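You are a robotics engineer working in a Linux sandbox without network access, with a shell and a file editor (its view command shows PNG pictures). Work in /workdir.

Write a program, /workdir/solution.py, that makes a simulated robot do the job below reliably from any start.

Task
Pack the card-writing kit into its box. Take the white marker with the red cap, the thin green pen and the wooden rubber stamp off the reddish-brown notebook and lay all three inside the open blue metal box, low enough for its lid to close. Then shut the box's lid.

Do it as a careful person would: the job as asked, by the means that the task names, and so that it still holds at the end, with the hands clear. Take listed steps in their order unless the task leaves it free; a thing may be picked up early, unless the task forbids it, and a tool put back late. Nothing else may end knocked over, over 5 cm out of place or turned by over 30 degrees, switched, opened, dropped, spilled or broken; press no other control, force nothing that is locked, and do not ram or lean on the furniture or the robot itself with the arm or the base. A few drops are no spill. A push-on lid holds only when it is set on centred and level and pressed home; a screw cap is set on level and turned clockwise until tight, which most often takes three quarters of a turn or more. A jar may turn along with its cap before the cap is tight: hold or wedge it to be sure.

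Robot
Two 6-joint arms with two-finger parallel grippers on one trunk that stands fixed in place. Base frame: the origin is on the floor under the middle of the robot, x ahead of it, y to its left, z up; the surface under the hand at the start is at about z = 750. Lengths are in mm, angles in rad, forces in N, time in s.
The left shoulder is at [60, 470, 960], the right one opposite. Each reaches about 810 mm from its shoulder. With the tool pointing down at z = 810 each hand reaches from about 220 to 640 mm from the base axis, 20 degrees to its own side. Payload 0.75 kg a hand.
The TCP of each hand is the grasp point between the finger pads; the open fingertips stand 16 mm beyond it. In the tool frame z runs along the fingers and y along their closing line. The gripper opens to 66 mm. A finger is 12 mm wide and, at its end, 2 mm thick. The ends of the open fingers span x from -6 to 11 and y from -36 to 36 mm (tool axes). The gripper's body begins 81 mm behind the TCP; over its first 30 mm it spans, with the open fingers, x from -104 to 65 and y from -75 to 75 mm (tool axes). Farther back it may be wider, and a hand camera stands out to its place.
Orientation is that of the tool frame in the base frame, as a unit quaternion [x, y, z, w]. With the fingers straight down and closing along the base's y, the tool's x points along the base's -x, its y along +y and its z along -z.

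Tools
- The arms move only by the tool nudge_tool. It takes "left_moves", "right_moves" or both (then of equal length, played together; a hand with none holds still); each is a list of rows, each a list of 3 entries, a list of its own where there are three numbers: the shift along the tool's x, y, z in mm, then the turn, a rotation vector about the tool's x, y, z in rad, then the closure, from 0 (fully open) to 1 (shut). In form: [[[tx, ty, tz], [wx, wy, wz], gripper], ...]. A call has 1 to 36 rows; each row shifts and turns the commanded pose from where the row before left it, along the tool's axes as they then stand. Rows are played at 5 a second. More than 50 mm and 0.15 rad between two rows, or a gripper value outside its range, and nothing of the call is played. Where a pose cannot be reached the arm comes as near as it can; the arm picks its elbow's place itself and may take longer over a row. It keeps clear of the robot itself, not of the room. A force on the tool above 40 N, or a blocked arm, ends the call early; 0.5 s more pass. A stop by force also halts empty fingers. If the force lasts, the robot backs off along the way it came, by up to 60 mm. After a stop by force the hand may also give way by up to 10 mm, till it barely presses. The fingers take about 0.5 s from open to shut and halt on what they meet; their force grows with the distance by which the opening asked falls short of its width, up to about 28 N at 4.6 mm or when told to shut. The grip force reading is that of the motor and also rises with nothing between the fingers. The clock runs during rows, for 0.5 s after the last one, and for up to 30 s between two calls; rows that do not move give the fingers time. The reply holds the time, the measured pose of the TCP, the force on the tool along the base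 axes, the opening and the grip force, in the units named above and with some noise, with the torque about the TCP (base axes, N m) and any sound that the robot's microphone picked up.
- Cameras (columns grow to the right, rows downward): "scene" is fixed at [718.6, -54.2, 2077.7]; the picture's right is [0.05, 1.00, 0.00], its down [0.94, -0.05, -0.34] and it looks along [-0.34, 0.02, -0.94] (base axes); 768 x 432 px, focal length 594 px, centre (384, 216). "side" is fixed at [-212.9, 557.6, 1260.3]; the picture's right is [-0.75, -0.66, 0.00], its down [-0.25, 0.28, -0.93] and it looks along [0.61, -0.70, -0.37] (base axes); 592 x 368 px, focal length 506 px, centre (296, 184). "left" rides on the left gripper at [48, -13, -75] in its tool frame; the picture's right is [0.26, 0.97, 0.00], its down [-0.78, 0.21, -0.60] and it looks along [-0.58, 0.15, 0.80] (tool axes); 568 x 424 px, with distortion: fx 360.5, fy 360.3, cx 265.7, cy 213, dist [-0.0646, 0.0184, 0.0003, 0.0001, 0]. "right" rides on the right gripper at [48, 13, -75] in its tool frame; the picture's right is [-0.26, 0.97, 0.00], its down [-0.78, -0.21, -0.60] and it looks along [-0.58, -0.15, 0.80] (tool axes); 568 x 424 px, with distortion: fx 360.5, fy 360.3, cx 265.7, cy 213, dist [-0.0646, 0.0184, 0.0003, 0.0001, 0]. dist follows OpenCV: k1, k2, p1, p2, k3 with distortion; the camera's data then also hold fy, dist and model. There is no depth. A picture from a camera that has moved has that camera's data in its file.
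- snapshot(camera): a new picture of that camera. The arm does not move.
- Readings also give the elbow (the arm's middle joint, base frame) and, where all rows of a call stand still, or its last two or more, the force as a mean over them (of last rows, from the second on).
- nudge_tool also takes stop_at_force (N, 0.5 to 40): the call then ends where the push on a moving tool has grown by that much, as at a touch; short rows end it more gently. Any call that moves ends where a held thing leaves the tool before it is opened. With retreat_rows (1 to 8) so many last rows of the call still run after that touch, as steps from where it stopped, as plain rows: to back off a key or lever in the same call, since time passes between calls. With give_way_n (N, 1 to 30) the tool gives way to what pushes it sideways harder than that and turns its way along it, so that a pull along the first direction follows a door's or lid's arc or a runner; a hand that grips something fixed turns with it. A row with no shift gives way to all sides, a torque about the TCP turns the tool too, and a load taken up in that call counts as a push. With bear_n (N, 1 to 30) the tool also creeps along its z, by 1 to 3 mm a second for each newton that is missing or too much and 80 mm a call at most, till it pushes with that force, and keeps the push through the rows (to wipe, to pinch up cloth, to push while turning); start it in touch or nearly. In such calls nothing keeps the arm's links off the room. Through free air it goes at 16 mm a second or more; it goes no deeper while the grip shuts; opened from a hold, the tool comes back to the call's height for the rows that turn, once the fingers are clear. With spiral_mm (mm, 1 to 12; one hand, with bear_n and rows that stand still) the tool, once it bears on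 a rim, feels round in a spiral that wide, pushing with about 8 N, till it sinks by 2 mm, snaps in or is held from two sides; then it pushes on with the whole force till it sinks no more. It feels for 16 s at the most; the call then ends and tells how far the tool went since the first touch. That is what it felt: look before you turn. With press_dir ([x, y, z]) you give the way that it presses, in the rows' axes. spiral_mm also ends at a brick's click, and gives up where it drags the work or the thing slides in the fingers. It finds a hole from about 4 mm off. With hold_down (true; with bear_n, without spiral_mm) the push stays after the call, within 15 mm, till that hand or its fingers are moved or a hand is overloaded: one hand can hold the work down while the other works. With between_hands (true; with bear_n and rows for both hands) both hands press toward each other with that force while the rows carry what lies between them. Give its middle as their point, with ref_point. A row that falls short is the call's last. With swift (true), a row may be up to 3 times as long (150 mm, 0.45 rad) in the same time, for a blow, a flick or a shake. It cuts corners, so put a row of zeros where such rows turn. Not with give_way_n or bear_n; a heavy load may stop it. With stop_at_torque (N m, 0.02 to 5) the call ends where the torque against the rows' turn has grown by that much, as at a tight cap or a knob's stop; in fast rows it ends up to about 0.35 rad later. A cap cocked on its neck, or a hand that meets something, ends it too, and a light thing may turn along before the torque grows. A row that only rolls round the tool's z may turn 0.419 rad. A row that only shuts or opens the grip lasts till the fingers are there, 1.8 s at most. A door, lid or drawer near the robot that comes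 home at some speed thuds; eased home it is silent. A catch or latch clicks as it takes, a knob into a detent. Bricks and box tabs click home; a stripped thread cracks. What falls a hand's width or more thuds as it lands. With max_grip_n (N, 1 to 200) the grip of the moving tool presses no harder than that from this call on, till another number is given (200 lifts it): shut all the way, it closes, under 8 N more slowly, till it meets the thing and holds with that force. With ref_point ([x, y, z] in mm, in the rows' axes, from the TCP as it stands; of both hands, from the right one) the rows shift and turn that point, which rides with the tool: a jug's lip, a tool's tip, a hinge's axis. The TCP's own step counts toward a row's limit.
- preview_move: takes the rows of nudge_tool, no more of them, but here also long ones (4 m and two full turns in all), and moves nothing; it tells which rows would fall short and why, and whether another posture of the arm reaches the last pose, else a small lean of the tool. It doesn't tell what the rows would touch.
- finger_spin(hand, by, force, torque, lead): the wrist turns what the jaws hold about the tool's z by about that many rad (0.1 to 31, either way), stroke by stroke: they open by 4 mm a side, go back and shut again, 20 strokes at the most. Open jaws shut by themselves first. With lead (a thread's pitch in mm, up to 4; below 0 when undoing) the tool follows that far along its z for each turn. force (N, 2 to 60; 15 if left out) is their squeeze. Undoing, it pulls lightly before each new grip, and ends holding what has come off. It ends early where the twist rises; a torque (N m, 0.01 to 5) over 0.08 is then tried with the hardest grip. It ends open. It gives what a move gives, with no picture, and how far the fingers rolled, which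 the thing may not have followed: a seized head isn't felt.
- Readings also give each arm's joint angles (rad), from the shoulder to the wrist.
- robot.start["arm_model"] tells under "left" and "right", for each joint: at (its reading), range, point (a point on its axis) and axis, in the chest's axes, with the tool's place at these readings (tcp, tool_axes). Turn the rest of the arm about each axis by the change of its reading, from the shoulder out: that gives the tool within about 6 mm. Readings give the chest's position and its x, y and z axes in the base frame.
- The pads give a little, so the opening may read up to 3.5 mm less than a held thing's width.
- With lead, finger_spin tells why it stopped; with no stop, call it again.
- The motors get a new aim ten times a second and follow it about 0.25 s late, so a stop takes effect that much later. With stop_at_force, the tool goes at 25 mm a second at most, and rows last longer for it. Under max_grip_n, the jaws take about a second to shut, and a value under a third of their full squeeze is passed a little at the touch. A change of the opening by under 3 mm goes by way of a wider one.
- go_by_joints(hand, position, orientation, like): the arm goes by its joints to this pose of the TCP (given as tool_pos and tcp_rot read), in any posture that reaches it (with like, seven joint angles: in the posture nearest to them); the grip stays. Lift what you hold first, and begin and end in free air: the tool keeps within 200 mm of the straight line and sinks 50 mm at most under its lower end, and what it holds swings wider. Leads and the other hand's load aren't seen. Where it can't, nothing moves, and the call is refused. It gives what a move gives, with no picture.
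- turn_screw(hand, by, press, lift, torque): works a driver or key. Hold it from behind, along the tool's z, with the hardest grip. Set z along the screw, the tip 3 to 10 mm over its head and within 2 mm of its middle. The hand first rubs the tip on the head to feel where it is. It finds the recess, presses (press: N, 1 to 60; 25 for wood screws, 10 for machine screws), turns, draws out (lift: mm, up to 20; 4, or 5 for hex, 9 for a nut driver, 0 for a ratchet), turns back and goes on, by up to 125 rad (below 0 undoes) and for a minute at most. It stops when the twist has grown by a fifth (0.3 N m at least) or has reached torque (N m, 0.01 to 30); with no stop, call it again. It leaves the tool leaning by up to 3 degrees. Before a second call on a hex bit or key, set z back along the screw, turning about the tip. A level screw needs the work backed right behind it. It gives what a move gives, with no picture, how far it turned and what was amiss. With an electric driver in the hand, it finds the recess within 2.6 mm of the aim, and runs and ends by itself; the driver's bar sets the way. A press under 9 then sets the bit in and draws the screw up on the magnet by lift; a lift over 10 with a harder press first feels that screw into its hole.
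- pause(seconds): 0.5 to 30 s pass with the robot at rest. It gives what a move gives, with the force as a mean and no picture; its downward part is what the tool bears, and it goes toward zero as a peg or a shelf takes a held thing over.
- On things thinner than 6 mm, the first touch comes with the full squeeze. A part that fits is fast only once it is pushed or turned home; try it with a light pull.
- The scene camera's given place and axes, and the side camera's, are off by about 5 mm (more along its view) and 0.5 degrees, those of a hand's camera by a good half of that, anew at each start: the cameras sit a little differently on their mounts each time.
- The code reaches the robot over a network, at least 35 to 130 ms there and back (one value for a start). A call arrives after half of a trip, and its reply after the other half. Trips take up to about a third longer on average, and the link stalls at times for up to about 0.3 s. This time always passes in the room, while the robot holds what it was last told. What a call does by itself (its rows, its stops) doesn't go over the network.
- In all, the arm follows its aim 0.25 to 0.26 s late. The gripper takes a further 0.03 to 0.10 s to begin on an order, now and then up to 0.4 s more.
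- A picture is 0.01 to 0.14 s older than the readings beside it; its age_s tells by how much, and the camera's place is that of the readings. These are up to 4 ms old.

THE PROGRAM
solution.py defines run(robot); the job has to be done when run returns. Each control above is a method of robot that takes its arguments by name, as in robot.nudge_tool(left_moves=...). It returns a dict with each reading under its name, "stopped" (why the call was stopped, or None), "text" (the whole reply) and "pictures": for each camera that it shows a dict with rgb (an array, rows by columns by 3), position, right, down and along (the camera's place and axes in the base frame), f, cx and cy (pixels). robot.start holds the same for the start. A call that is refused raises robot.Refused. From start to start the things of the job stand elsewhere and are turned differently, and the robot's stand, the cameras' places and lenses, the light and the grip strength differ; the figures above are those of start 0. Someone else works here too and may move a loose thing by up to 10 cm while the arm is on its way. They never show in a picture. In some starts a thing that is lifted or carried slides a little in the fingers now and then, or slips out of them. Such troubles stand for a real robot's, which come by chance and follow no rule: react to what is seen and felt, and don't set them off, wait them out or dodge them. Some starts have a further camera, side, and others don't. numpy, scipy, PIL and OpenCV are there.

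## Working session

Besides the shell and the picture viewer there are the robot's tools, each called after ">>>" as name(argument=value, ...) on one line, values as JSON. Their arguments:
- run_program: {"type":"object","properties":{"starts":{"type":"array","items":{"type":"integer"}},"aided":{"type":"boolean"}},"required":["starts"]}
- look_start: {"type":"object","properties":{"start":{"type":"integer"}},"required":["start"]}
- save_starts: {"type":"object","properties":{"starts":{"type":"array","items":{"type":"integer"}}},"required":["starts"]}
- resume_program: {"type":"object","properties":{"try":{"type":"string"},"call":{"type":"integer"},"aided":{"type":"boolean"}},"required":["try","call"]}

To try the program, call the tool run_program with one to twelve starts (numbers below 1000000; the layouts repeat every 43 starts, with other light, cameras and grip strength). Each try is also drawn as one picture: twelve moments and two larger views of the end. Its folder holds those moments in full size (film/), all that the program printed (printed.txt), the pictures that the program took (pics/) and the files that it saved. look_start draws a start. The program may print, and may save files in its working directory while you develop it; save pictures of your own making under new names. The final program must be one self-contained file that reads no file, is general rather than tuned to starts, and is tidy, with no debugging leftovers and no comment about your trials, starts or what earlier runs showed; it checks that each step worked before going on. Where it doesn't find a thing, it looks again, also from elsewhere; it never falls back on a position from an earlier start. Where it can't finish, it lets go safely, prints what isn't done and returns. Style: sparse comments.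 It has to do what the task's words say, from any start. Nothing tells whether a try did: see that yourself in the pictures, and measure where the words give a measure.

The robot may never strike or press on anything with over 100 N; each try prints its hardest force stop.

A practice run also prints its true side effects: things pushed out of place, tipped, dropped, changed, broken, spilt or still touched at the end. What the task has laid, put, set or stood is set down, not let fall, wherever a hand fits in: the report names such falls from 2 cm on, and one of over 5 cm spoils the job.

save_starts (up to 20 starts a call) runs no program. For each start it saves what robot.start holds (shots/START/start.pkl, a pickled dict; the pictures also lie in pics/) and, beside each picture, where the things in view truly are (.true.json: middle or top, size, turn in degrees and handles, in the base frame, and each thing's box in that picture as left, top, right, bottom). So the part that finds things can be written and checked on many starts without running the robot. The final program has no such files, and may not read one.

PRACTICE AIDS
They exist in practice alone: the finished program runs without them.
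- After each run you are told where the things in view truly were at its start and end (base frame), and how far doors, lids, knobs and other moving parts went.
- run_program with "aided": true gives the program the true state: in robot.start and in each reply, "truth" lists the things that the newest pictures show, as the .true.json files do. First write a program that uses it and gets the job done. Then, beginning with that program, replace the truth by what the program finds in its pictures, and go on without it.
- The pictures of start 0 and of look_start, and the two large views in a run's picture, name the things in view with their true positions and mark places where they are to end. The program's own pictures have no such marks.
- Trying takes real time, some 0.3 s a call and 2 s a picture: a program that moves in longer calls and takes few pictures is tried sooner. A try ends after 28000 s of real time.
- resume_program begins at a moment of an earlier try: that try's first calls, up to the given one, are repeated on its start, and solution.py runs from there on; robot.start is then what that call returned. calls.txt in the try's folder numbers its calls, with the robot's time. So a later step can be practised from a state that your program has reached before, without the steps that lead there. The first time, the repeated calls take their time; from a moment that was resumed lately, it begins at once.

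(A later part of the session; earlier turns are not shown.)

```bash
cd /workdir; cat src/a_geom.py src/b_arm.py src/c_shapes.py
```

```text
"""Pack the stamp, the marker and the pen into the cash box, then ease its lid shut.

Things are found by fitting their shapes to the pictures. Each is carried by one hand where
that hand reaches both ends of the way, and is otherwise passed from hand to hand.
Lengths are in mm; poses are 4x4 matrices in the base frame.
"""
import itertools
from collections import namedtuple

import cv2
import numpy as np
from scipy.linalg import block_diag
from scipy.spatial import ConvexHull
from scipy.spatial.transform import Rotation

HANDS = ("left", "right")
OTHER = {"left": "right", "right": "left"}
SIDE = {"left": 1.0, "right": -1.0}
UP = np.array([0.0, 0.0, 1.0])
TABLE_Z = 750.0
rad = np.radians


class Trouble(Exception):
    """A step did not work out; look again and try anew."""


# ---------------------------------------------------------------- poses

def shift(x=0.0, y=0.0, z=0.0):
    x, y, z = np.broadcast_arrays(x, y, z)
    T = np.tile(np.eye(4), x.shape + (1, 1))
    T[..., 0, 3], T[..., 1, 3], T[..., 2, 3] = x, y, z
    return T


def turn(axis, angle):
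    i, j = {"x": (1, 2), "y": (2, 0), "z": (0, 1)}[axis]
    T = np.tile(np.eye(4), np.shape(angle) + (1, 1))
    T[..., i, i] = T[..., j, j] = np.cos(angle)
    T[..., j, i] = np.sin(angle)
    T[..., i, j] = -np.sin(angle)
    return T


def pose(R, p):
    T = np.eye(4)
    T[:3, :3], T[:3, 3] = R, p
    return T


def inverse(T):
    out = np.zeros_like(T)
    out[..., :3, :3] = np.swapaxes(T[..., :3, :3], -1, -2)
    out[..., :3, 3:] = -out[..., :3, :3] @ T[..., :3, 3:]
    out[..., 3, 3] = 1
    return out


def carry(T, points):
    return np.asarray(points) @ np.swapaxes(T[..., :3, :3], -1, -2) + T[..., None, :3, 3]


def nudged(T, x):
    """T shifted by x[:3] and turned about its own origin by x[3:], in the outer axes."""
    out = T.copy()
    out[..., :3, :3] = cv2.Rodrigues(np.array(x[3:], float))[0] @ T[..., :3, :3]
    out[..., :3, 3] += x[:3]
    return out


def moved(T, offset):
    return shift(offset[..., 0], offset[..., 1], offset[..., 2]) @ T


def gap(A, B):
    """The x for which nudged(A, x) is B."""
    w = Rotation.from_matrix(B[:3, :3] @ A[:3, :3].T).as_rotvec()
    return np.r_[B[:3, 3] - A[:3, 3], w]


def line(A, B, step=8.0):
    x = gap(A, B)
    n = int(np.ceil(max(np.linalg.norm(x[:3]) / step, np.linalg.norm(x[3:]) * 200 / step, 1)))
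    return np.array([nudged(A, x * k / n) for k in range(n + 1)])


def grid(*ranges):
    return np.array(list(itertools.product(*ranges)), float).T


def ramp(x, zero, one):
    return np.clip((x - zero) / (one - zero), 0, 1)


def norm(v):
    return np.linalg.norm(v, axis=-1)



def loose(mm, angle):
    """The covariance of a pose that is unsure in every way."""
    return np.diag([mm ** 2] * 3 + [angle ** 2] * 3)


def flat(mm, angle):
    """The covariance of a pose that rests on a level floor."""
    return np.diag([mm ** 2, mm ** 2, 0, 0, 0, angle ** 2])


DOWN = turn("y", np.pi)

# ---------------------------------------------------------------- the arms' geometry

UPPER_ARM, FOREARM, HAND_LENGTH, ELBOW_OFFSET = 305.9, 300.0, 200.0, 0.196
JOINT_LOW = np.array([-1.9, -1.2, 0.36, -2.0, 0.35, -2.9])
JOINT_HIGH = np.array([1.9, 1.17, 2.7, 2.0, 2.12, 2.9])
FULL_OPEN, TIP, PAD_MIDDLE = 66.0, 16.0, 2.5
FINGER_BALLS = 24


def shoulder(hand):
    return np.array([60.0, 470.0 * SIDE[hand], 960.0])


def joint_frames(hand, q):
    base = shift(*shoulder(hand)) @ turn("z", q[..., 0])
    upper = base @ turn("y", q[..., 1] + ELBOW_OFFSET)
    fore = upper @ shift(z=UPPER_ARM) @ turn("y", q[..., 2] - ELBOW_OFFSET)
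    roll = fore @ shift(z=FOREARM) @ turn("z", q[..., 3])
    bend = roll @ turn("y", q[..., 4])
    return base, upper, fore, roll, bend, bend @ turn("z", q[..., 5]) @ shift(z=HAND_LENGTH)


def tool_pose(hand, q):
    return joint_frames(hand, q)[-1]


def jacobian(hand, q):
    frames = joint_frames(hand, q)
    axes = np.array([F[:3, k] for F, k in zip(frames, (2, 1, 1, 2, 1, 2))])
    levers = np.array([frames[-1][:3, 3] - F[:3, 3] for F in frames])
    return np.vstack([np.cross(axes, levers).T, axes.T])


def joints_for(hand, T):
    """Elbow-up joint angles for tool poses, and how far (rad) they stay within their range."""
    d = T[..., :3, 3] - HAND_LENGTH * T[..., :3, 2] - shoulder(hand)
    far = norm(d)
    lean = np.arccos(d[..., 2] / far)
    heading = np.arctan2(d[..., 1], d[..., 0])
    excess = UPPER_ARM ** 2 - FOREARM ** 2
    upper = lean - np.arccos(np.clip((far ** 2 + excess) / (2 * UPPER_ARM * far), -1, 1))
    fore = lean + np.arccos(np.clip((far ** 2 - excess) / (2 * FOREARM * far), -1, 1))
    M = turn("y", -fore) @ turn("z", -heading) @ T
    q = np.stack([heading, upper - ELBOW_OFFSET, fore - upper + ELBOW_OFFSET,
                  np.arctan2(M[..., 1, 2], M[..., 0, 2]), np.arccos(np.clip(M[..., 2, 2], -1, 1)),
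                  np.arctan2(M[..., 2, 1], -M[..., 2, 0])], -1)
    return q, np.minimum(q - JOINT_LOW, JOINT_HIGH - q).min(-1)


def hand_balls(hand, opening):
    """Rows of x, y, z, radius that cover the hand in its own frame, fingers first."""
    finger = [(14, -1, 7, 1.2, 2), (3, -4, 9, 3, 3.5), (-10, -7, 11.5, 5, 5.5),
              (-25, -11, 14, 7.5, 8), (-45, -16, 17, 11, 12), (-65, -12, 13, 11, 12)]
    balls = [(x, s * (opening / 2 + y), z, r)
             for z, x0, x1, y, r in finger for x in (x0, x1) for s in (1, -1)]
    balls += [(x, y, -86, 17) for x in (-13, 14) for y in (-63, -38, -13, 13, 38, 63)]
    balls += [(55, -13 * SIDE[hand], -81, 15), (38, -13 * SIDE[hand], -86, 10)]
    balls += [(x, y, z, 21) for x, z in ((-92, -115), (-70, -124)) for y in (-10, 10)]
    balls += [(-45, 0, -122, 17), (-5, 0, -115, 31), (0, 0, -150, 36), (0, 0, -178, 35),
              (0, 0, -203, 35)]
    return np.array(balls, float)


def placed(T, balls):
    centres = carry(T, balls[:, :3])
    return np.concatenate([centres, np.broadcast_to(balls[:, 3:], centres.shape[:-1] + (1,))], -1)


def link_balls(hand, q):
    _, upper, fore, _, _, _ = joint_frames(hand, q)
    on_fore = np.array([(0, 0, z, 37 if z > 170 else 30) for z in range(0, 280, 30)], float)
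    on_upper = np.array([(0, 0, z, 40) for z in (0, 60, 120, 180, 240)], float)
    return np.concatenate([placed(fore, on_fore), placed(upper, on_upper)], -2)


def ball_gap(A, B):
    """The least distance between two sets of balls."""
    a, b = A[..., :3], B[..., :3]
    square = (a * a).sum(-1)[..., :, None] + (b * b).sum(-1)[..., None, :] - 2 * a @ np.swapaxes(b, -1, -2)
    return (np.sqrt(np.maximum(square, 0)) - A[..., :, None, 3] - B[..., None, :, 3]).min((-1, -2))


def block(T, low, high):
    low, high = np.array(low, float), np.array(high, float)
    return inverse(T @ shift(*(low + high) / 2)), (high - low) / 2


def block_gap(balls, blocks):
    """The least distance between balls (..., n, 4) and any of the blocks."""
    least = np.full(balls.shape[:-2], 1e3)
    flat = balls.reshape(-1, 4).astype(np.float32).T.copy()
    for T, half in blocks:
        T = T.astype(np.float32)
        d = np.abs(T[:3, :3] @ flat[:3] + T[:3, 3:]) - half.astype(np.float32)[:, None]
        d = np.sqrt((np.maximum(d, 0) ** 2).sum(0)) + np.minimum(d.max(0), 0) - flat[3]
        least = np.minimum(least, d.reshape(balls.shape[:-1]).min(-1))
    return least


# ---------------------------------------------------------------- the things' shapes

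BLUE, BROWN, RED, WHITE, GREEN, WOOD, DARK, ROBOT, ROBOT_OR_BOX = range(9)
BOX_HALF, BOX_HEIGHT, BOX_FLOOR = np.array([123.6, 82.8]), 53.4, 2.0
BOOK_HALF, BOOK_HEIGHT = np.array([105.0, 75.0]), 14.0
LID_OPEN, LID_REACH, LID_THICK = rad(105), 170.0, 23.6


class Solid:
    """A convex piece of one colour."""

    def __init__(self, colour, corners):
        self.colour, self.corners = colour, np.array(corners, float)
        self.centre = self.corners.mean(0)
        hull = ConvexHull(self.corners)
        self.planes = hull.equations
        self.faces = np.unique(self.planes.round(5), axis=0)
        self.size = np.sort(np.ptp(self.corners, axis=0))
        self.inradius = -(self.planes[:, :3] @ self.centre + self.planes[:, 3]).max()
        self.edges = np.array([(face[k - 1], face[k - 2], i, j)
                               for i, face in enumerate(hull.simplices)
                               for k, j in enumerate(hull.neighbors[i])
                               if j > i and self.planes[i, :3] @ self.planes[j, :3] < 0.99999])

    def contour(self, eye, step):
        """Points along the silhouette seen from the eye, and their outward normals."""
        facing = self.planes[:, :3] @ eye + self.planes[:, 3] > 0
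        edges = self.edges[facing[self.edges[:, 2]] != facing[self.edges[:, 3]]]
        start = self.corners[edges[:, 0]]
        along = self.corners[edges[:, 1]] - start
        lengths = norm(along)
        marks = np.arange(step / 2, lengths.sum(), step)
        k = np.searchsorted(lengths.cumsum(), marks)
        points = start[k] + along[k] * ((lengths.cumsum()[k] - marks) / lengths[k])[:, None]
        normals = np.cross(points - eye, along[k])
        outward = np.sign((normals * (points - self.centre)).sum(1))
        return points, normals * (outward / norm(normals))[:, None]

    def entry(self, eye, points):
        """At which share of the way to each point the line of sight enters the piece, or inf."""
        slope = (points - eye) @ self.faces[:, :3].T
        t = -(self.faces[:, :3] @ eye + self.faces[:, 3]) / np.where(abs(slope) < 1e-9, 1e-9, slope)
        enter, leave = np.where(slope < 0, t, -1e9).max(1), np.where(slope >= 0, t, 1e9).min(1)
        return np.where((enter < leave) & (leave > 0), enter, np.inf)


def rounded(half, radius, z, y=0.0):
    angles = rad(np.arange(4)[:, None] * 90 + np.array([0, 45, 90]))
    centres = np.array([(1, 1), (-1, 1), (-1, -1), (1, -1)]) * (np.array(half) - radius)
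    return [(cx + radius * np.cos(a), y + cy + radius * np.sin(a), z)
            for (cx, cy), corner in zip(centres, angles) for a in corner]


def turned(colour, profile, axis):
    angles = np.arange(14) * 2 * np.pi / 14
    rings = [(r * np.cos(a), r * np.sin(a), at) for at, r in profile for a in angles]
    return Solid(colour, np.roll(rings, 1 if axis == "x" else 0, axis=1))


def lid_frame(angle):
    return shift(0, 86, 54) @ turn("x", -angle)


def box_parts(lid_angle):
    body = rounded(BOX_HALF, 6.4, BOX_HEIGHT) + rounded((117, 77.4), 6.4, 0)
    lid = (rounded((122.7, 82.3), 6.9, -1.2, -87.1) + rounded((122.7, 82.3), 6.9, 19.7, -87.1)
           + rounded((118.9, 78.5), 6.9, LID_THICK, -87.1))
    return [Solid(BLUE, body), Solid(BLUE, carry(lid_frame(lid_angle), lid))]


class Thing:
    """parts: what is seen of it. rests: its poses on a level floor. step: spacing of outline points."""

    def __init__(self, name, parts, step, rests):
        self.name, self.step, self.rests, self.parts = name, step, rests, parts
        self.keys = list({part.colour: part for part in parts[::-1] if part.colour != DARK}.values())
        self.pose = None

    def spans(self, points, half):
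        """Which points lie over the rectangle of these half sizes about the thing's origin."""
        if self.pose is None:
            return np.zeros(len(points), bool)
        return (abs(carry(inverse(self.pose), points)[..., :2]) < half).all(-1)


Grip = namedtuple("Grip", "pose width cost")


def from_above(tilt, flip, depth):
    """The tool's pose with the origin between its pads, depth beyond the TCP."""
    return turn("y", rad(tilt)) @ DOWN @ turn("z", rad(flip)) @ shift(x=-PAD_MIDDLE, z=-depth)


class Rod(Thing):
    """A pen along its x axis. picks: grips where it lies. takes: grips beside another hand's."""

    def __init__(self, name, parts, half, radius):
        super().__init__(name, parts, 4, [shift(z=radius)])
        self.balls = np.array([(x, 0, 0, radius) for x in np.linspace(radius - half, half - radius, 13)])
        self.lying = [(shift(z=radius) @ turn("x", rad(roll)), abs(roll) / 6) for roll in (0, -12, 12, -24, 24)]
        self.picks, self.takes = [], []
        for at, tilt, flip in itertools.product((0, -15, 15, -30, 30), (0, -15, 15, -30, 30), (0, 180)):
            depth = TIP - (radius - 6 * abs(np.sin(rad(tilt)))) / np.cos(rad(tilt))
            self.picks.append(Grip(shift(at) @ from_above(tilt, flip, depth), 2 * radius,
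                                   abs(tilt) / 4 + abs(at) / 15))
        for at, tilt, flip, roll in itertools.product((-45, -32, 32, 45), (0, -15, 15), (0, 180),
                                                      (-105, -85, 85, 105)):
            self.takes.append(Grip(turn("x", rad(roll)) @ shift(at) @ from_above(tilt, flip, 6), 2 * radius,
                                   abs(tilt) / 8 + abs(at) / 15))

    def regarded(self, grip):
        """The same grip, with the rod's frame rolled so that the tool comes from above."""
        return turn("x", -np.arctan2(grip[1, 2], -grip[2, 2])) @ grip


class Stamp(Thing):
    """Its origin is under the base, x runs along the base and z toward the knob."""

    def __init__(self):
        knob = [(38, 7.6), (45, 10), (55, 14), (62, 15.2), (68, 14), (73, 10.8), (76.5, 6), (78, 1)]
        parts = [Solid(WOOD, rounded((31, 16), 2, 1) + rounded((31, 16), 2, 19)),
                 turned(WOOD, [(19, 7.5), (38, 7.5)], "z"), turned(WOOD, knob, "z")]
        self.lying = [(shift(z=16) @ turn("x", rad(roll)) @ shift(z=-39), 0) for roll in (-90, 90)]
        super().__init__("stamp", parts, 4, [np.eye(4), shift(z=16) @ turn("x", rad(91)),
                                             shift(z=29) @ turn("y", rad(111)) @ shift(z=-19)])
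        self.balls = np.array([(x, y, 9.5, 10.5) for x in (-22, -7, 7, 22) for y in (-7, 7)]
                              + [(0, 0, 26, 7.5), (0, 0, 36, 7.5), (0, 0, 47, 10.5), (0, 0, 62, 15.5)])
        self.picks, self.takes = [], []
        for yaw, tilt, roll, flip in itertools.product((0, 90), (0, -15, 15, -30, 30), (0, -15, 15), (0, 180)):
            self.picks.append(Grip(shift(z=62) @ turn("z", rad(yaw)) @ turn("x", rad(roll)) @ from_above(tilt, flip, 3),
                                   30, abs(tilt) / 5 + abs(roll) / 4 + yaw / 20))
        for (at, width), side, tilt, flip in itertools.product(((33, 15), (62, 30)), (0, 90, 180, 270),
                                                               (0, -15, 15, -28, 28), (0, 180)):
            grip = Grip(shift(z=at) @ turn("z", rad(side)) @ turn("x", rad(90)) @ turn("z", rad(90))
                        @ from_above(tilt, flip, 2), width, abs(tilt) / 8 + (at - 33) / 3)
            self.picks.append(grip)
            if side % 180 == 0:
                self.takes.append(grip)

    def regarded(self, grip):
        return grip


def make_items():
    marker = [turned(RED, [(-67.5, 7), (-64, 9), (-21, 9.4)], "x"), turned(WHITE, [(-19, 9), (60, 9)], "x"),
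              turned(RED, [(60, 9), (67.5, 8.3)], "x")]
    pen = [turned(GREEN, [(-19.5, 5.2), (60, 5.2), (63, 4)], "x"), turned(DARK, [(-54, 4.6), (-19.5, 5.3)], "x")]
    return [Rod("marker", marker, 67.5, 9.2), Rod("pen", pen, 71, 5.2), Stamp()]
```

```bash
cd /workdir; cat src/d_vision.py src/e_world.py
```

```text
# ---------------------------------------------------------------- pictures

RANDOM = np.random.default_rng(0)


def colour_maps(rgb):
    """For each colour of the things, how well each pixel has it (0 to 1)."""
    soft = cv2.GaussianBlur(rgb.astype(np.float32), (0, 0), 0.6)
    log = np.log(soft + 8)
    red, blue, value = log[..., 0] - log[..., 1], log[..., 2] - log[..., 1], soft.max(2)
    pale = (abs(red - 0.03) < 0.2) & (abs(blue) < 0.16) & (value > 110)
    if pale.mean() > 0.01:
        grey = pale & (value <= max(245, np.percentile(value[pale], 5)))
        red, blue = red - np.median(red[grey]), blue - np.median(blue[grey])
        value = value / np.percentile(value[pale], 70)
    else:
        value = value / 220
    strength, hue = np.hypot(red, blue), np.degrees(np.arctan2(blue, red))

    def band(low, high, blur, weak, strong):
        return (ramp(hue, low - blur, low + blur) * ramp(hue, high + blur, high - blur)
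                * ramp(strength, weak, strong))

    maps = np.zeros((9,) + value.shape, np.float32)
    maps[BLUE] = band(80, 155, 8, 0.1, 0.25)
    maps[RED] = band(-12, 20, 4, 0.25, 0.4) * ramp(blue + 0.3 * red, 0.09, 0.15)
    maps[BROWN] = band(-30, 8, 4, 0.12, 0.25) * (1 - maps[RED])
    maps[WHITE] = ramp(strength, 0.2, 0.1) * ramp(value, 0.35, 0.48)
    maps[GREEN] = band(-170, -100, 10, 0.1, 0.25)
    maps[WOOD] = band(-80, -36, 5, 0.18, 0.35)
    maps[DARK] = ramp(strength, 0.3, 0.18) * ramp(value, 0.45, 0.33)
    return maps


def camera_pose(picture):
    u, _, v = np.linalg.svd(np.array([picture["right"], picture["down"], picture["along"]], float).T)
    return pose(u @ v, picture["position"])


def motions(x, pivot):
    """Transforms that shift by x[:, :3] and turn by x[:, 3:] about the pivot."""
    T = shift(*(pivot + x[:, :3]).T)
    T[:, :3, :3] = Rotation.from_rotvec(x[:, 3:]).as_matrix()
    return T @ shift(*-pivot)


class View:
    """A picture, the place of its camera, and what in it is hidden by the robot or the box."""

    def __init__(self, picture, box, robot_balls=np.zeros((0, 4))):
        self.rgb, self.box = picture["rgb"].astype(np.float32), box
        self.size = np.array(self.rgb.shape[1::-1])
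        self.focal = np.array([picture["f"], picture.get("fy", picture["f"])])
        self.middle = np.array([picture["cx"], picture["cy"]]) - 0.5
        self.dist = np.array(picture.get("dist", np.zeros(5)), float)
        self.pose = camera_pose(picture)
        self.maps = colour_maps(self.rgb)
        self.maps[ROBOT] = self.maps[DARK]
        radii = (robot_balls[:, 3] + 6) / self.mm_per_pixel(robot_balls[:, :3])
        for (u, v), radius in zip(self.project(robot_balls[:, :3]), radii):
            cv2.circle(self.maps[ROBOT], (round(u), round(v)), round(radius), 1.0, -1)
        self.maps[ROBOT] *= 1 - self.maps[:WHITE].max(0)
        self.maps[ROBOT_OR_BOX] = np.maximum(self.maps[ROBOT], self.maps[BLUE])

    def mm_per_pixel(self, points):
        return norm(points - self.pose[:3, 3]) / self.focal[0]

    def project(self, points, moves=np.eye(4)):
        p = carry(inverse(self.pose) @ moves, points)
        xy = np.clip(p[..., :2] / np.maximum(p[..., 2:], 1), -1.5, 1.5)
        if self.dist.any():
            r2 = xy[..., :1] ** 2 + xy[..., 1:] ** 2
            xy = xy * (1 + r2 * (self.dist[0] + self.dist[1] * r2))
        return xy * self.focal + self.middle

    def on_level(self, pixels, z):
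        xy = cv2.undistortPoints(((pixels - self.middle) / self.focal)[:, None], np.eye(3), self.dist)
        rays = np.c_[xy[:, 0], np.ones(len(xy))] @ self.pose[:3, :3].T
        eye = self.pose[:3, 3]
        return eye + rays * ((z - eye[2]) / np.minimum(rays[:, 2], -1e-3))[:, None]

    def read(self, pixels, colours, veils):
        """How well these pixels have the colours, and how far they are veiled or off the picture."""
        u, v = np.rint(pixels[..., 0]).astype(int), np.rint(pixels[..., 1]).astype(int)
        within = (u >= 0) & (u < self.size[0]) & (v >= 0) & (v < self.size[1])
        at, flat_maps = (v * self.size[0] + u) * within, self.maps.ravel()
        shade, veil = (flat_maps[at + (k * self.size.prod()).astype(int)] for k in (colours, veils))
        return shade * within, np.where(within, veil, 1)

    def outline(self, thing, T):
        """Rows of point, outward normal, colour, veil and inradius along the outline of a thing at T."""
        eye = carry(inverse(T), self.pose[None, :3, 3])[0]
        in_front = thing is self.box or T[2, 3] > TABLE_Z + 90 or self.box.spans(T[None, :3, 3], BOX_HALF)[0]
        rows = []
        for part in thing.parts:
            points, normals = part.contour(eye, thing.step)
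            clear = np.ones(len(points), bool)
            for other in thing.parts:
                if other is not part:
                    limit = np.inf if other.colour == part.colour else 0.95
                    clear &= other.entry(eye, points + normals * thing.step ** 2 / 8) >= limit
            kind = np.tile([part.colour, ROBOT if in_front else ROBOT_OR_BOX, part.inradius], (len(points), 1))
            rows.append(np.c_[carry(T, points), normals @ T[:3, :3].T, kind][clear])
        return np.concatenate(rows)

    def evidence(self, outline, moves=np.eye(4), blur=1):
        """How many outline points have their colour inside but not outside, and how many are in sight."""
        points, normals, (colours, veils, inradius) = outline[:, :3], outline[:, 3:6], outline[:, 6:].T
        reach = np.maximum(np.resize([2, 7, 4, 11], len(points)) * blur, 1.3 * self.mm_per_pixel(points))
        inside, outside = points - normals * np.minimum(reach, inradius)[:, None], points + normals * reach[:, None]
        inner, veil_in = self.read(self.project(inside, moves), colours, veils)
        outer, veil_out = self.read(self.project(outside, moves), colours, veils)
        seen = 1 - np.where(colours == DARK, veil_out, veil_in * (1 - outer))
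        return ((inner - outer) * seen).sum(-1), seen.sum(-1)

    def merit(self, outline, moves=np.eye(4), blur=1):
        hits, seen = self.evidence(outline, moves, blur)
        return hits - 0.25 * seen

    def match(self, thing, T):
        """The share of the outline in sight that matches, and the share that is in sight."""
        outline = self.outline(thing, T)
        hits, seen = self.evidence(outline)
        return hits / max(seen, 5), seen / max(len(outline), 1)

    def climb(self, outline, pivot, spread, count=400, blur=1):
        """The motion about the pivot, drawn from the covariance spread, that suits the outline best."""
        best, doubt = np.zeros(6), np.linalg.pinv(spread)
        for scale in (1, 0.5, 0.25, 0.12):
            trials = best + RANDOM.multivariate_normal(np.zeros(6), spread * scale ** 2, count)
            trials[0] = best
            merit = self.merit(outline, motions(trials, pivot), max(1, blur * scale))
            best = trials[np.argmax(merit - 0.3 * ((trials @ doubt) * trials).sum(1))]
        return motions(best[None], pivot)[0]

    def settle(self, thing, T):
        """The best resting pose near T."""
        size = max(1.0, thing.parts[0].size[1] / 50)
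        for spread, blur in ((flat(5 * size, rad(7)), size), (flat(2, rad(2)), 1)):
            T = self.climb(self.outline(thing, T), T[:3, 3], spread, 120, blur) @ T
        return T

    def guesses(self, thing, key, floor_at, allowed):
        """Likely resting poses, from the patches that have the colour of the part key."""
        count, labels = cv2.connectedComponents((self.maps[key.colour] > 0.5).astype(np.uint8))
        v, u = np.nonzero(labels)
        if not len(u):
            return []
        pixels, labels = np.c_[u, v].astype(float), labels[v, u]
        spots = self.on_level(pixels, TABLE_Z + 20)
        area, blur = key.size[1:].prod(), max(1.0, key.size[1] / 50)
        shares = np.bincount(labels, self.mm_per_pixel(spots) ** 2 * allowed(spots), count) / area
        found = []
        for label in np.argsort(abs(np.log(shares + 1e-9)))[:4]:
            if not 0.07 < shares[label] < 6:
                continue
            seeds = RANDOM.choice(pixels[labels == label], int(70 * blur))
            floor = floor_at(self.on_level(seeds, TABLE_Z + 20).mean(0))
            for rest in thing.rests:
                centre = carry(rest, [key.centre])[0]
                spots = self.on_level(seeds, floor + centre[2])
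                middle = spots.mean(0)
                moves = shift(*((spots - middle + RANDOM.normal(0, key.size[1] / 8, spots.shape))[:, :2]).T)
                row = []
                for yaw in rad(np.arange(0, 360, 12)):
                    T = shift(*middle) @ turn("z", yaw) @ shift(*-centre) @ rest
                    merit = self.merit(self.outline(thing, T), moves, blur)
                    row.append((merit.max(), moves[merit.argmax()] @ T))
                found += [row[k - 1] for k in range(len(row)) if row[k - 2][0] < row[k - 1][0] >= row[k][0]]
        return [T for _, T in sorted(found, key=lambda pair: -pair[0])[:6]]

    def edges(self, outline, reach):
        """Look along the normals for the true edge: usable points, their pixels and directions."""
        points, normals = outline[:, :3], outline[:, 3:6]
        pixels = self.project(points)
        if not len(points):
            return points, pixels, pixels
        along = self.project(points + np.cross(normals, self.pose[:3, 3] - points) / 1000) - pixels
        across = along[:, ::-1] * [1, -1] / np.maximum(norm(along), 1e-9)[:, None]
        across *= np.sign((across * (self.project(points + 0.1 * normals) - pixels)).sum(1))[:, None]
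        steps = np.arange(-reach - 5, reach + 6)
        samples = (pixels[:, None] + across[:, None] * steps[:, None]).astype(np.float32)
        shade, veil = self.read(samples, outline[:, 6:7], outline[:, 7:8])
        at = np.arange(5, len(steps) - 5)
        score = sum(shade[:, at - k] - np.maximum(shade, veil)[:, at + k] for k in (2, 3, 4, 5)) / 4
        score += 0.1 * (shade[:, at - 1] - shade[:, at + 1]) - 0.1 * abs(steps[at]) / reach
        best = at[score.argmax(1)]
        rgb = cv2.remap(self.rgb, samples[..., 0], samples[..., 1], cv2.INTER_LINEAR)
        rgb = rgb[np.arange(len(rgb))[:, None], best[:, None] + np.arange(-4, 5)]
        inner, outer = rgb[:, :2].mean(1, keepdims=True), rgb[:, -2:].mean(1, keepdims=True)
        share = ((rgb[:, 2:-2] - outer) * (inner - outer)).sum(2) / (((inner - outer) ** 2).sum(2) + 1e-6)
        offset = steps[best] - 2.5 + np.clip(share, -0.2, 1.2).sum(1)
        good = (score.max(1) > 0.65) & (outline[:, 6] != DARK)
        return points[good], (pixels + across * offset[:, None])[good], across[good]

    def fit(self, things, spreads, carrier=None):
        """Fit the things' poses to their edges. A camera that rides on a hand is fitted too: carrier
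        gives that hand's pose, expected pose and spread; its new pose and spread are returned."""
        hand, expected, spread = carrier or (self.pose, self.pose, np.zeros((6, 6)))
        mount = inverse(hand) @ self.pose
        poses = [hand] + [thing.pose for thing in things]
        priors = [expected] + poses[1:]
        stiffness = block_diag(*[np.linalg.inv(s + 1e-12 * np.eye(6)) for s in [spread] + spreads])
        for reach in (14, 9, 5, 4):
            found = [self.edges(self.outline(thing, thing.pose), reach) for thing in things]
            found = [(carry(inverse(thing.pose), f[0]),) + f[1:] for thing, f in zip(things, found)]
            for _ in range(3):
                matrix = stiffness.copy()
                pull = stiffness @ np.concatenate([gap(a, b) for a, b in zip(priors, poses)])
                for k, (local, pixels, across) in enumerate(found, 1):
                    points = carry(poses[k], local)
                    here = self.project(points)
                    miss = ((here - pixels) * across).sum(1)
                    slope = np.stack([((self.project(points + d) - here) * across).sum(1) * 100
                                      for d in 0.01 * np.eye(3)], 1)
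                    J = np.zeros((len(points), len(pull)))
                    for j, sign in ((0, -1), (k, 1)):
                        J[:, 6 * j:6 * j + 6] = sign * np.c_[slope, np.cross(points - poses[j][:3, 3], slope)]
                    weight = 0.2 / ((reach / 4) ** 2 + miss ** 2)
                    matrix += J.T @ (J * weight[:, None])
                    pull += J.T @ (weight * miss)
                poses = [nudged(T, x) for T, x in zip(poses, -np.linalg.solve(matrix, pull).reshape(-1, 6))]
                self.pose = poses[0] @ mount
            for thing, T in zip(things, poses[1:]):
                thing.pose = T
        return poses[0], np.linalg.inv(matrix)[:6, :6]

# ---------------------------------------------------------------- what lies where

class World:
    def __init__(self):
        self.box = Thing("box", box_parts(LID_OPEN), 8, [np.eye(4)])
        corners = rounded(BOOK_HALF, 1, 0) + rounded(BOOK_HALF, 1, BOOK_HEIGHT)
        self.notebook = Thing("notebook", [Solid(BROWN, corners)], 8, [np.eye(4)])
        self.items = make_items()
        self.lid_angle = LID_OPEN
        self.held, self.last_seen = set(), {}
        self.keep_out = []

    def known(self):
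        return [t for t in [self.box, self.notebook] + self.items if t.pose is not None and t not in self.held]

    def floor_at(self, point):
        if self.box.spans([point], BOX_HALF)[0]:
            return TABLE_Z + BOX_FLOOR
        return TABLE_Z + BOOK_HEIGHT * self.notebook.spans([point], BOOK_HALF)[0]

    def packed(self, item):
        if item.pose is None or item in self.held:
            return False
        balls = placed(item.pose, item.balls)
        return self.box.spans(balls[:, :3], BOX_HALF).all() and balls[:, 2:].sum(1).max() < TABLE_Z + BOX_HEIGHT

    def blocks(self, lid=True):
        """What the arms keep clear of, but for the floor and the loose items."""
        (a, b), h, T = BOX_HALF, BOX_HEIGHT, self.box.pose
        blocks = [block(np.eye(4), (-300, -620, 0), (168, 620, 835))] + self.keep_out
        if T is not None:
            blocks += [block(T, (-a, -b, 0), (a, 4 - b, h)), block(T, (-a, b - 4, 0), (a, b + 4, h)),
                       block(T, (-a, -b, 0), (5 - a, b, h)), block(T, (a - 5, -b, 0), (a, b, h))]
            blocks += [block(T @ lid_frame(self.lid_angle), (-a, -176, -1), (a, 0, 27))] * lid
        return blocks

    def fence(self):
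        """Other things stand around the work, so the room beyond and beside the notebook is left alone."""
        corners = carry(self.notebook.pose, self.notebook.parts[0].corners)
        low, high = corners.min(0), corners.max(0)
        self.keep_out = [block(np.eye(4), (high[0] + 60, low[1], 0), (1500, 1000, 1100)),
                         block(np.eye(4), (0, high[1] + 150, 0), (1500, 1000, 900))]

    def search_area(self, thing, radius):
        def allowed(points):
            near = norm(points[:, :2] - self.last_seen.get(thing, (400, 0, 0))[:2]) < radius
            return near & (points[:, 0] > 170) & (block_gap(np.c_[points, 0 * near][:, None], self.keep_out) > 0)
        return allowed

    def locate(self, view, thing, radius=200):
        """Confirm the thing where it was, or find it anew. False if this view doesn't show it."""
        options, hidden = [], False
        if thing.pose is not None:
            hidden = view.match(thing, thing.pose)[1] < 0.25
            if not hidden:
                options.append(view.settle(thing, thing.pose))
        if not options or view.match(thing, options[0])[0] < 0.72:
            floor_at = self.floor_at if thing in self.items else lambda point: TABLE_Z
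            allowed = self.search_area(thing, radius)
            options += [view.settle(thing, T) for key in thing.keys for T in view.guesses(thing, key, floor_at, allowed)]
        best, found = 0.35 if hidden else 0.12, None
        for T in options:
            share, in_sight = view.match(thing, T)
            merit = (share - 0.4) * np.sqrt(in_sight) * (1 if T[2, 2] > 0.9 else 0.8)
            if merit > best and in_sight > 0.2:
                best, found = merit, T
        if found is not None:
            self.last_seen[thing] = found[:3, 3]
        if found is not None or not hidden:
            thing.pose = found
        return found is not None

    def survey(self, view, radius=200):
        """Update everything from a picture of the fixed camera."""
        for thing in (self.box, self.notebook):
            before = thing.pose
            if self.locate(view, thing, 450):
                view.fit([thing], [flat(5, rad(3))])
            elif before is not None:
                thing.pose = before
        if self.notebook.pose is not None and not self.keep_out:
            self.fence()
            self.last_seen.update({item: self.notebook.pose[:3, 3] for item in self.items})
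        for item in self.items:
            if item not in self.held:
                before = item.pose if self.packed(item) else None
                if not self.locate(view, item, radius) and before is not None:
                    item.pose = before

    def align(self, view, expected, spread, wanted=()):
        """The true pose and spread of the hand whose camera took this view, or None if too little
        of the known things is in it. The wanted items are looked for anew."""
        things, start = self.known(), view.pose
        outline = np.concatenate([view.outline(thing, thing.pose) for thing in things])
        back = inverse(view.climb(outline, expected[:3, 3], spread, 800, 2))
        view.pose = back @ start
        hits, seen = view.evidence(outline)
        if hits < 8 or hits < 0.4 * seen:
            view.pose = start
            return None
        for item in wanted:
            self.locate(view, item)
        things = [thing for thing in self.known() if view.match(thing, thing.pose)[0] > 0.4]
        spreads = [flat(3, rad(3)) if thing in self.items else flat(1.5, rad(0.7)) for thing in things]
        return view.fit(things, spreads, (back @ expected, expected, spread))
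```

```bash
cd /workdir; cat src/f_rig.py src/g_plan.py
```

```text
# ---------------------------------------------------------------- driving the arms

FRICTION = rad([0.22, 0.85, 0.6, 0.25, 0.35, 0.35])


class Arm:
    """The true tool pose is the reading nudged by error, which the hand's camera measures.
    aim is the commanded posture: it has to lead the joints by their friction."""

    def __init__(self, hand, start):
        self.hand, self.opening = hand, FULL_OPEN
        self.load, self.grip = None, None
        self.error, self.spread = np.zeros(6), loose(12, rad(3))
        self.read(start)
        self.aim, self.measured_at = self.q, self.reading
        self.mount = inverse(self.reading) @ camera_pose(start["pictures"][hand])

    def read(self, reply):
        self.reading = pose(Rotation.from_quat(reply[self.hand + "_tcp_rot"]).as_matrix(),
                            reply[self.hand + "_tool_pos"])
        self.q = joints_for(self.hand, self.reading)[0]
        self.width = reply[self.hand + "_grip_width"]

    @property
    def pose(self):
        return nudged(self.reading, self.error)

    def pose_at(self, q):
        return nudged(tool_pose(self.hand, q), self.error)

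    def joints(self, T):
        return joints_for(self.hand, nudged(T, -self.error))

    def balls(self, q, opening):
        links = link_balls(self.hand, q) + np.r_[self.error[:3], 0]
        return np.concatenate([placed(self.pose_at(q), hand_balls(self.hand, opening)), links], -2)

    def doubt(self):
        x = gap(self.measured_at, self.reading)
        far, turned_by = norm(x[:3]), norm(x[3:])
        return self.spread + loose(1.5 + 0.015 * far + 2 * turned_by, 0.006 + 3e-5 * far + 0.01 * turned_by)


class Rig:
    def __init__(self, robot):
        self.robot = robot
        self.arms = {hand: Arm(hand, robot.start) for hand in HANDS}
        self.heard = ""

    def other(self, arm):
        return self.arms[OTHER[arm.hand]]

    def play(self, arm, aims):
        poses = tool_pose(arm.hand, np.vstack([arm.aim, aims]))
        steps = inverse(poses[:-1]) @ poses[1:]
        turns = Rotation.from_matrix(steps[:, :3, :3]).as_rotvec()
        closure = float(np.clip(1 - arm.opening / FULL_OPEN, 0, 1))
        rows = [[step[:3, 3].round(3).tolist(), w.round(6).tolist(), closure] for step, w in zip(steps, turns)]
        for first in range(0, len(rows), 36):
            reply = self.robot.nudge_tool(**{arm.hand + "_moves": rows[first:first + 36]})
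            for each in self.arms.values():
                each.read(reply)
            self.heard = reply["text"]
            if reply["stopped"]:
                arm.aim = arm.q
                raise Trouble(f"the {arm.hand} arm stopped: {reply['stopped']}")
        arm.aim = aims[-1]

    def follow(self, arm, path, speed):
        """Lead the joints along a fine path through free air, speed mm a row at the most."""
        aims, lead = [arm.aim], np.clip(arm.aim - arm.q, -FRICTION, FRICTION)
        for before, q in zip(np.vstack([arm.q, path]), path):
            lead = np.clip(lead + 8 * (q - before), -FRICTION, FRICTION)
            aims.append(q + lead)
        aims = np.array(aims)
        poses = tool_pose(arm.hand, aims)
        turns = Rotation.from_matrix((inverse(poses[:-1]) @ poses[1:])[:, :3, :3]).magnitude()
        way = np.r_[0, np.maximum(norm(np.diff(poses[:, :3, 3], axis=0)), 300 * turns).cumsum()]
        rows = int(np.ceil(way[-1] / speed)) + 2
        pace = np.minimum(np.minimum(np.arange(1, rows + 1), np.arange(rows, 0, -1)), 3).cumsum()
        marks = way[-1] * np.r_[pace, pace[-1]] / pace[-1]
        self.play(arm, np.stack([np.interp(marks, way, joint) for joint in aims.T], 1))
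        arm.aim = arm.q + np.clip(arm.aim - arm.q, -FRICTION, FRICTION)

    def settle(self, arm, goal, within):
        for _ in range(4):
            miss = gap(arm.pose, goal)
            if norm(miss[:3]) < within and norm(miss[3:]) < within / 100:
                return
            if norm(miss[:3]) > 30:
                break
            self.follow(arm, arm.joints(goal[None])[0], 12)
        if norm(gap(arm.pose, goal)[:3]) > within + 6:
            raise Trouble(f"the {arm.hand} hand did not get to its place")

    def glide(self, arm, goals, within=None, speed=16):
        """Take the tool along straight lines through the goals."""
        corners = [arm.pose] + list(goals)
        path, margin = arm.joints(np.concatenate([line(a, b)[1:] for a, b in zip(corners, corners[1:])]))
        if margin.min() < -0.08:
            raise Trouble(f"the {arm.hand} arm doesn't reach there")
        self.follow(arm, path, speed)
        if within:
            self.settle(arm, goals[-1], within)

    def push_aim(self, arm, offset):
        aim = joints_for(arm.hand, moved(tool_pose(arm.hand, arm.aim), offset))[0]
        self.play(arm, np.array([aim, aim]))

    def feel_down(self, arm, most):
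        """Step down until the hand stalls, then take the pressure off. False if nothing was met."""
        lag = 0.0
        for _ in range(int(np.ceil(most / 3)) + 2):
            before = arm.reading[2, 3]
            self.push_aim(arm, -3 * UP)
            lost = 3 - (before - arm.reading[2, 3])
            lag = lag + lost if lost > 0.9 else 0.0
            if lag > 3.6 and lost > 2:
                self.push_aim(arm, (lag + 1) * UP)
                return True
        return False

    def set_opening(self, arm, opening):
        arm.opening = min(opening, FULL_OPEN)
        self.play(arm, np.array([arm.aim] * 3))

    def view(self, camera, box):
        picture = self.robot.snapshot(camera=camera)["pictures"][camera]
        if camera in HANDS:
            arm = self.arms[camera]
            view = View(picture, box)
            view.pose = arm.pose @ arm.mount
            return view
        return View(picture, box, np.concatenate([arm.balls(arm.q, arm.width) for arm in self.arms.values()]))

# ---------------------------------------------------------------- planning

AMPLE = 26.0
PASS_COST = 7.0
Move = namedtuple("Move", "score pose way index")
Pass = namedtuple("Pass", "score giver_pose take")


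def backed(T, way, distance):
    return moved(T, np.multiply.outer(distance, way))


class Planner:
    """Scores are the room that a move leaves, in mm and up to AMPLE, less what speaks against it."""

    def __init__(self, rig, world):
        self.rig, self.world = rig, world

    def room(self, arm, q, opening, item=None, grip=None, low=False, others=None, lid=True):
        """item is being handled, and held if grip is given; low lets the fingers down to the floor."""
        balls = arm.balls(q, opening)
        floor = (balls[..., FINGER_BALLS:, 2] - balls[..., FINGER_BALLS:, 3]).min(-1) - TABLE_Z - 35
        balls[..., :FINGER_BALLS, 3] -= 7
        if grip is not None:
            load = placed(arm.pose_at(q) @ inverse(grip), item.balls - [0, 0, 0, 10])
            balls = np.concatenate([balls, load], -2)
        room = np.minimum(floor, block_gap(balls, self.world.blocks(lid)))
        if not low:
            room = np.minimum(room, (balls[..., 2] - balls[..., 3]).min(-1) - TABLE_Z - BOOK_HEIGHT)
        for thing in self.world.items:
            if thing is not item and thing in self.world.known():
                near = balls[..., :FINGER_BALLS + 18, :] if low else balls
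                room = np.minimum(room, ball_gap(near, placed(thing.pose, thing.balls)) + 4)
        return room if others is None else np.minimum(room, ball_gap(balls, others))

    def comfort(self, arm, poses, *state, **options):
        q, margin = arm.joints(poses)
        score = np.full(margin.shape, -200.0)
        fit = margin > 0.02
        if fit.any():
            score[fit] = (np.minimum(self.room(arm, q[fit], *state, **options), AMPLE)
                          - 50 * np.maximum(0.16 - margin[fit], 0))
        return score

    def ranked(self, arm, poses, costs, depths, *state):
        """The best of these tool poses, each with the best way to come at it."""
        there = self.comfort(arm, poses, *state, low=True)
        top = np.argsort(costs - there)[:25]
        axial = -poses[top, :3, 2]
        ways = np.stack([axial * 0 + UP, (axial + UP) / norm(axial + UP)[:, None], axial], 1)
        along = moved(poses[top, None, None], ways[:, :, None] * np.array(depths)[:, None])
        score = np.minimum(self.comfort(arm, along, *state, low=True).min(2) + 3, there[top, None])
        best = (score - [0, 0.5, 1]).argmax(1)
        moves = [Move(score[n, w] - costs[k], poses[k], ways[n, w], k) for n, (k, w) in enumerate(zip(top, best))]
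        return sorted(moves, key=lambda move: -move.score)

    def picks(self, arm, item):
        poses = item.pose @ np.array([grip.pose for grip in item.picks])
        tips = carry(poses, [(PAD_MIDDLE, y, TIP) for y in (-20, 20)])[..., 2].min(1)
        sound = (poses[:, 2, 2] < -0.8) & (tips > self.world.floor_at(item.pose[:3, 3]) - 3)
        costs = np.array([grip.cost for grip in item.picks]) + 500 * ~sound
        return self.ranked(arm, poses, costs, (25, 50, 80), opening_for(item.picks[0]), item)

    def spots(self, item):
        """Poses in which the item may lie in the box, and their costs."""
        rod = isinstance(item, Rod)
        if rod:
            x, y, yaw = grid((-32, 0, 32), range(-54, 55, 9), (0, 180, -18, 18, 162, 198))
        else:
            x, y, yaw = grid(range(-66, 67, 22), range(-33, 34, 11), range(0, 360, 30))
        level = self.world.box.pose @ shift(x, y, BOX_FLOOR) @ turn("z", rad(yaw))
        balls = placed(level @ item.lying[0][0], item.balls)
        inside = abs(carry(inverse(self.world.box.pose), balls[..., :3])[..., :2])
        to_wall = (BOX_HALF - 6 - inside - balls[..., 3:]).min((1, 2))
        costs = 0.6 * np.maximum(16 - to_wall, 0) - rod * 0.22 * (inside[..., 1].min(1) - 40)
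        for other in self.world.items:
            if other is not item and self.world.packed(other):
                apart = ball_gap(balls, placed(other.pose, other.balls))
                costs += np.clip(8 - apart, 0, 12) + 6 * (apart < 0) + rod * 0.1 * np.maximum(apart - 12, 0)
        keep = to_wall > 6
        return (np.concatenate([level[keep] @ rest for rest, _ in item.lying]),
                np.concatenate([costs[keep] + cost for _, cost in item.lying]))

    def placing(self, arm, item, grip, spots):
        poses, costs = spots[0] @ grip.pose, spots[1]
        upright = poses[:, 2, 2] < -0.78
        if not upright.any():
            return Move(-200, None, None, None)
        return self.ranked(arm, poses[upright], costs[upright], (25, 55, 90, 140), grip.width + 10, item, grip.pose)[0]

    def hands_apart(self, giver, grip, takes):
        """The room between the two hands while the taker comes in and the giver goes away."""
        taker = self.rig.other(giver)
        steps = shift(z=-np.array([0, 15, 35]))[:, None]
        holding = placed(grip.pose, hand_balls(giver.hand, grip.width))
        leaving = placed(grip.pose @ steps, hand_balls(giver.hand, grip.width + 16))
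        poses = np.array([take.pose for take in takes])
        coming = placed(poses @ steps, hand_balls(taker.hand, opening_for(takes[0])))
        taken = placed(poses, hand_balls(taker.hand, takes[0].width))
        return np.minimum(ball_gap(coming, holding), ball_gap(taken, leaving)).min(0)

    def passing(self, giver, item, grip, onward):
        """Where the hands best meet; onward scores how well each take can then be set down."""
        taker = self.rig.other(giver)
        apart = self.hands_apart(giver, grip, item.takes)
        worth = {k: min(AMPLE, 1.6 * apart[k] + 6, onward(take) + 4) - take.cost
                 for k, take in enumerate(item.takes) if apart[k] > 2}
        x, y, z, yaw, roll = grid((300, 345, 390), (-50, 0, 50), (880, 930, 980, 1030),
                                  (0, -25, 25, 180, 155, 205), (-55, -42, -30, 30, 42, 55))
        middle = item.balls[:, :3].mean(0)
        places = shift(x, y, z) @ turn("z", rad(yaw)) @ turn("x", rad(roll)) @ shift(*-middle)
        giving = self.comfort(giver, places @ grip.pose, grip.width, item, grip.pose)
        costs = (z - 880) / 40 + abs(x - 360) / 40
        top = np.argsort(costs - giving)[:150]
        best = Pass(-200, None, None)
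        for k in sorted(worth, key=worth.get, reverse=True)[:8]:
            take = item.takes[k]
            poses = places[top] @ take.pose @ shift(z=-np.array([0, 70]))[:, None]
            taking = self.comfort(taker, poses, opening_for(take), item).min(0)
            looks_down = -(poses[0] @ taker.mount)[:, 2, 2]
            score = np.minimum(giving[top], taking) - costs[top] - 8 * (1 - looks_down) + worth[k] - AMPLE + 4
            if score.max() > best.score:
                best = Pass(score.max(), places[top[score.argmax()]] @ grip.pose, take)
        return best

    def onward(self, arm, item, spots):
        known = {}

        def score(take):
            grip = take._replace(pose=item.regarded(take.pose))
            key = (grip.pose.round(2) + 0.0).tobytes()
            if key not in known:
                known[key] = self.placing(arm, item, grip, spots).score
            return known[key]
        return score

    def fetching(self, item):
        """The arm and pick that start the best way into the box, and the pass that follows, if any."""
        spots, best = self.spots(item), (-np.inf,)
        for arm in self.rig.arms.values():
            onward = self.onward(self.rig.other(arm), item, spots)
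            for pick in self.picks(arm, item)[:10]:
                if pick.score < -5 or 1.5 * pick.score + AMPLE < best[0]:
                    break
                grip = item.picks[pick.index]
                rest, meeting = self.placing(arm, item, grip, spots).score, None
                if rest < AMPLE - PASS_COST - 4:
                    option = self.passing(arm, item, grip, onward)
                    if option.score - PASS_COST > rest:
                        rest, meeting = option.score - PASS_COST, option
                if rest > -25 and 1.5 * pick.score + rest > best[0]:
                    best = 1.5 * pick.score + rest, arm, pick, meeting
        if len(best) == 1:
            raise Trouble(f"no hand gets the {item.name} into the box")
        return best[1:]

    def route(self, arm, goal, handled=None):
        """A fine joint path to the goal that keeps clear of everything."""
        other = self.rig.other(arm)
        others = other.balls(other.q, other.width)
        if other.load:
            others = np.vstack([others, placed(other.pose @ inverse(other.grip.pose), other.load.balls)])
        state = (max(arm.width, arm.opening), arm.load or handled, arm.grip and arm.grip.pose)
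        start, (end, margin) = arm.q, arm.joints(goal)
        if margin < -0.03:
            raise Trouble(f"the {arm.hand} arm doesn't reach there")
        ends = self.room(arm, np.array([start, end]), *state, others=others)

        def through(vias, count):
            t = np.linspace(0, 1, count)[:, None]
            a, b = vias[..., :1, :], vias[..., 1:, :]
            return (1 - t) ** 3 * start + 3 * t * (1 - t) * ((1 - t) * a + t * b) + t ** 3 * end

        def judge(vias):
            q = through(vias, 36)
            tips = tool_pose(arm.hand, q)[..., :3, 3]
            way = np.concatenate([0 * tips[:, :1, 0], norm(np.diff(tips, axis=1)).cumsum(1)], 1)
            wanted = np.minimum(np.minimum(ends[0] + 0.3 * way, ends[1] + 0.3 * (way[:, -1:] - way)), 35)
            lack = np.maximum(wanted - self.room(arm, q, *state, others=others), 0)
            beyond = np.maximum(np.maximum(JOINT_LOW - q, q - JOINT_HIGH) - 0.03, 0).max((1, 2))
            off_table = np.maximum(280 - tips[..., 0], 0).mean(1) * bool(arm.load)
            length = way[:, -1] + 60 * norm(np.diff(q, axis=1)).sum(1)
            return length + 25 * lack.max(1) + 100 * lack.mean(1) + 5000 * beyond + 5 * off_table, lack.max(1)

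        straight = start + np.outer([1 / 3, 2 / 3], end - start)
        best = straight
        if judge(best[None])[1][0] > 4:
            raised = [straight + [0, -back, -up, 0, up + back, 0] for back in (0, 0.2, 0.5) for up in (0, 0.2, 0.45)]
            trials = np.array(raised)
            for scale in (0.3, 0.25, 0.2, 0.15, 0.1, 0.07, 0.05, 0.03):
                cost, lack = judge(trials)
                best, short = trials[cost.argmin()], lack[cost.argmin()]
                trials = np.concatenate([best[None], best + RANDOM.normal(0, scale, (40, 2, 6))])
            if short > 22:
                raise Trouble(f"the {arm.hand} arm finds no free way")
        return through(best, 100)[1:]


def opening_for(grip):
    return min(grip.width + 28, FULL_OPEN)
```

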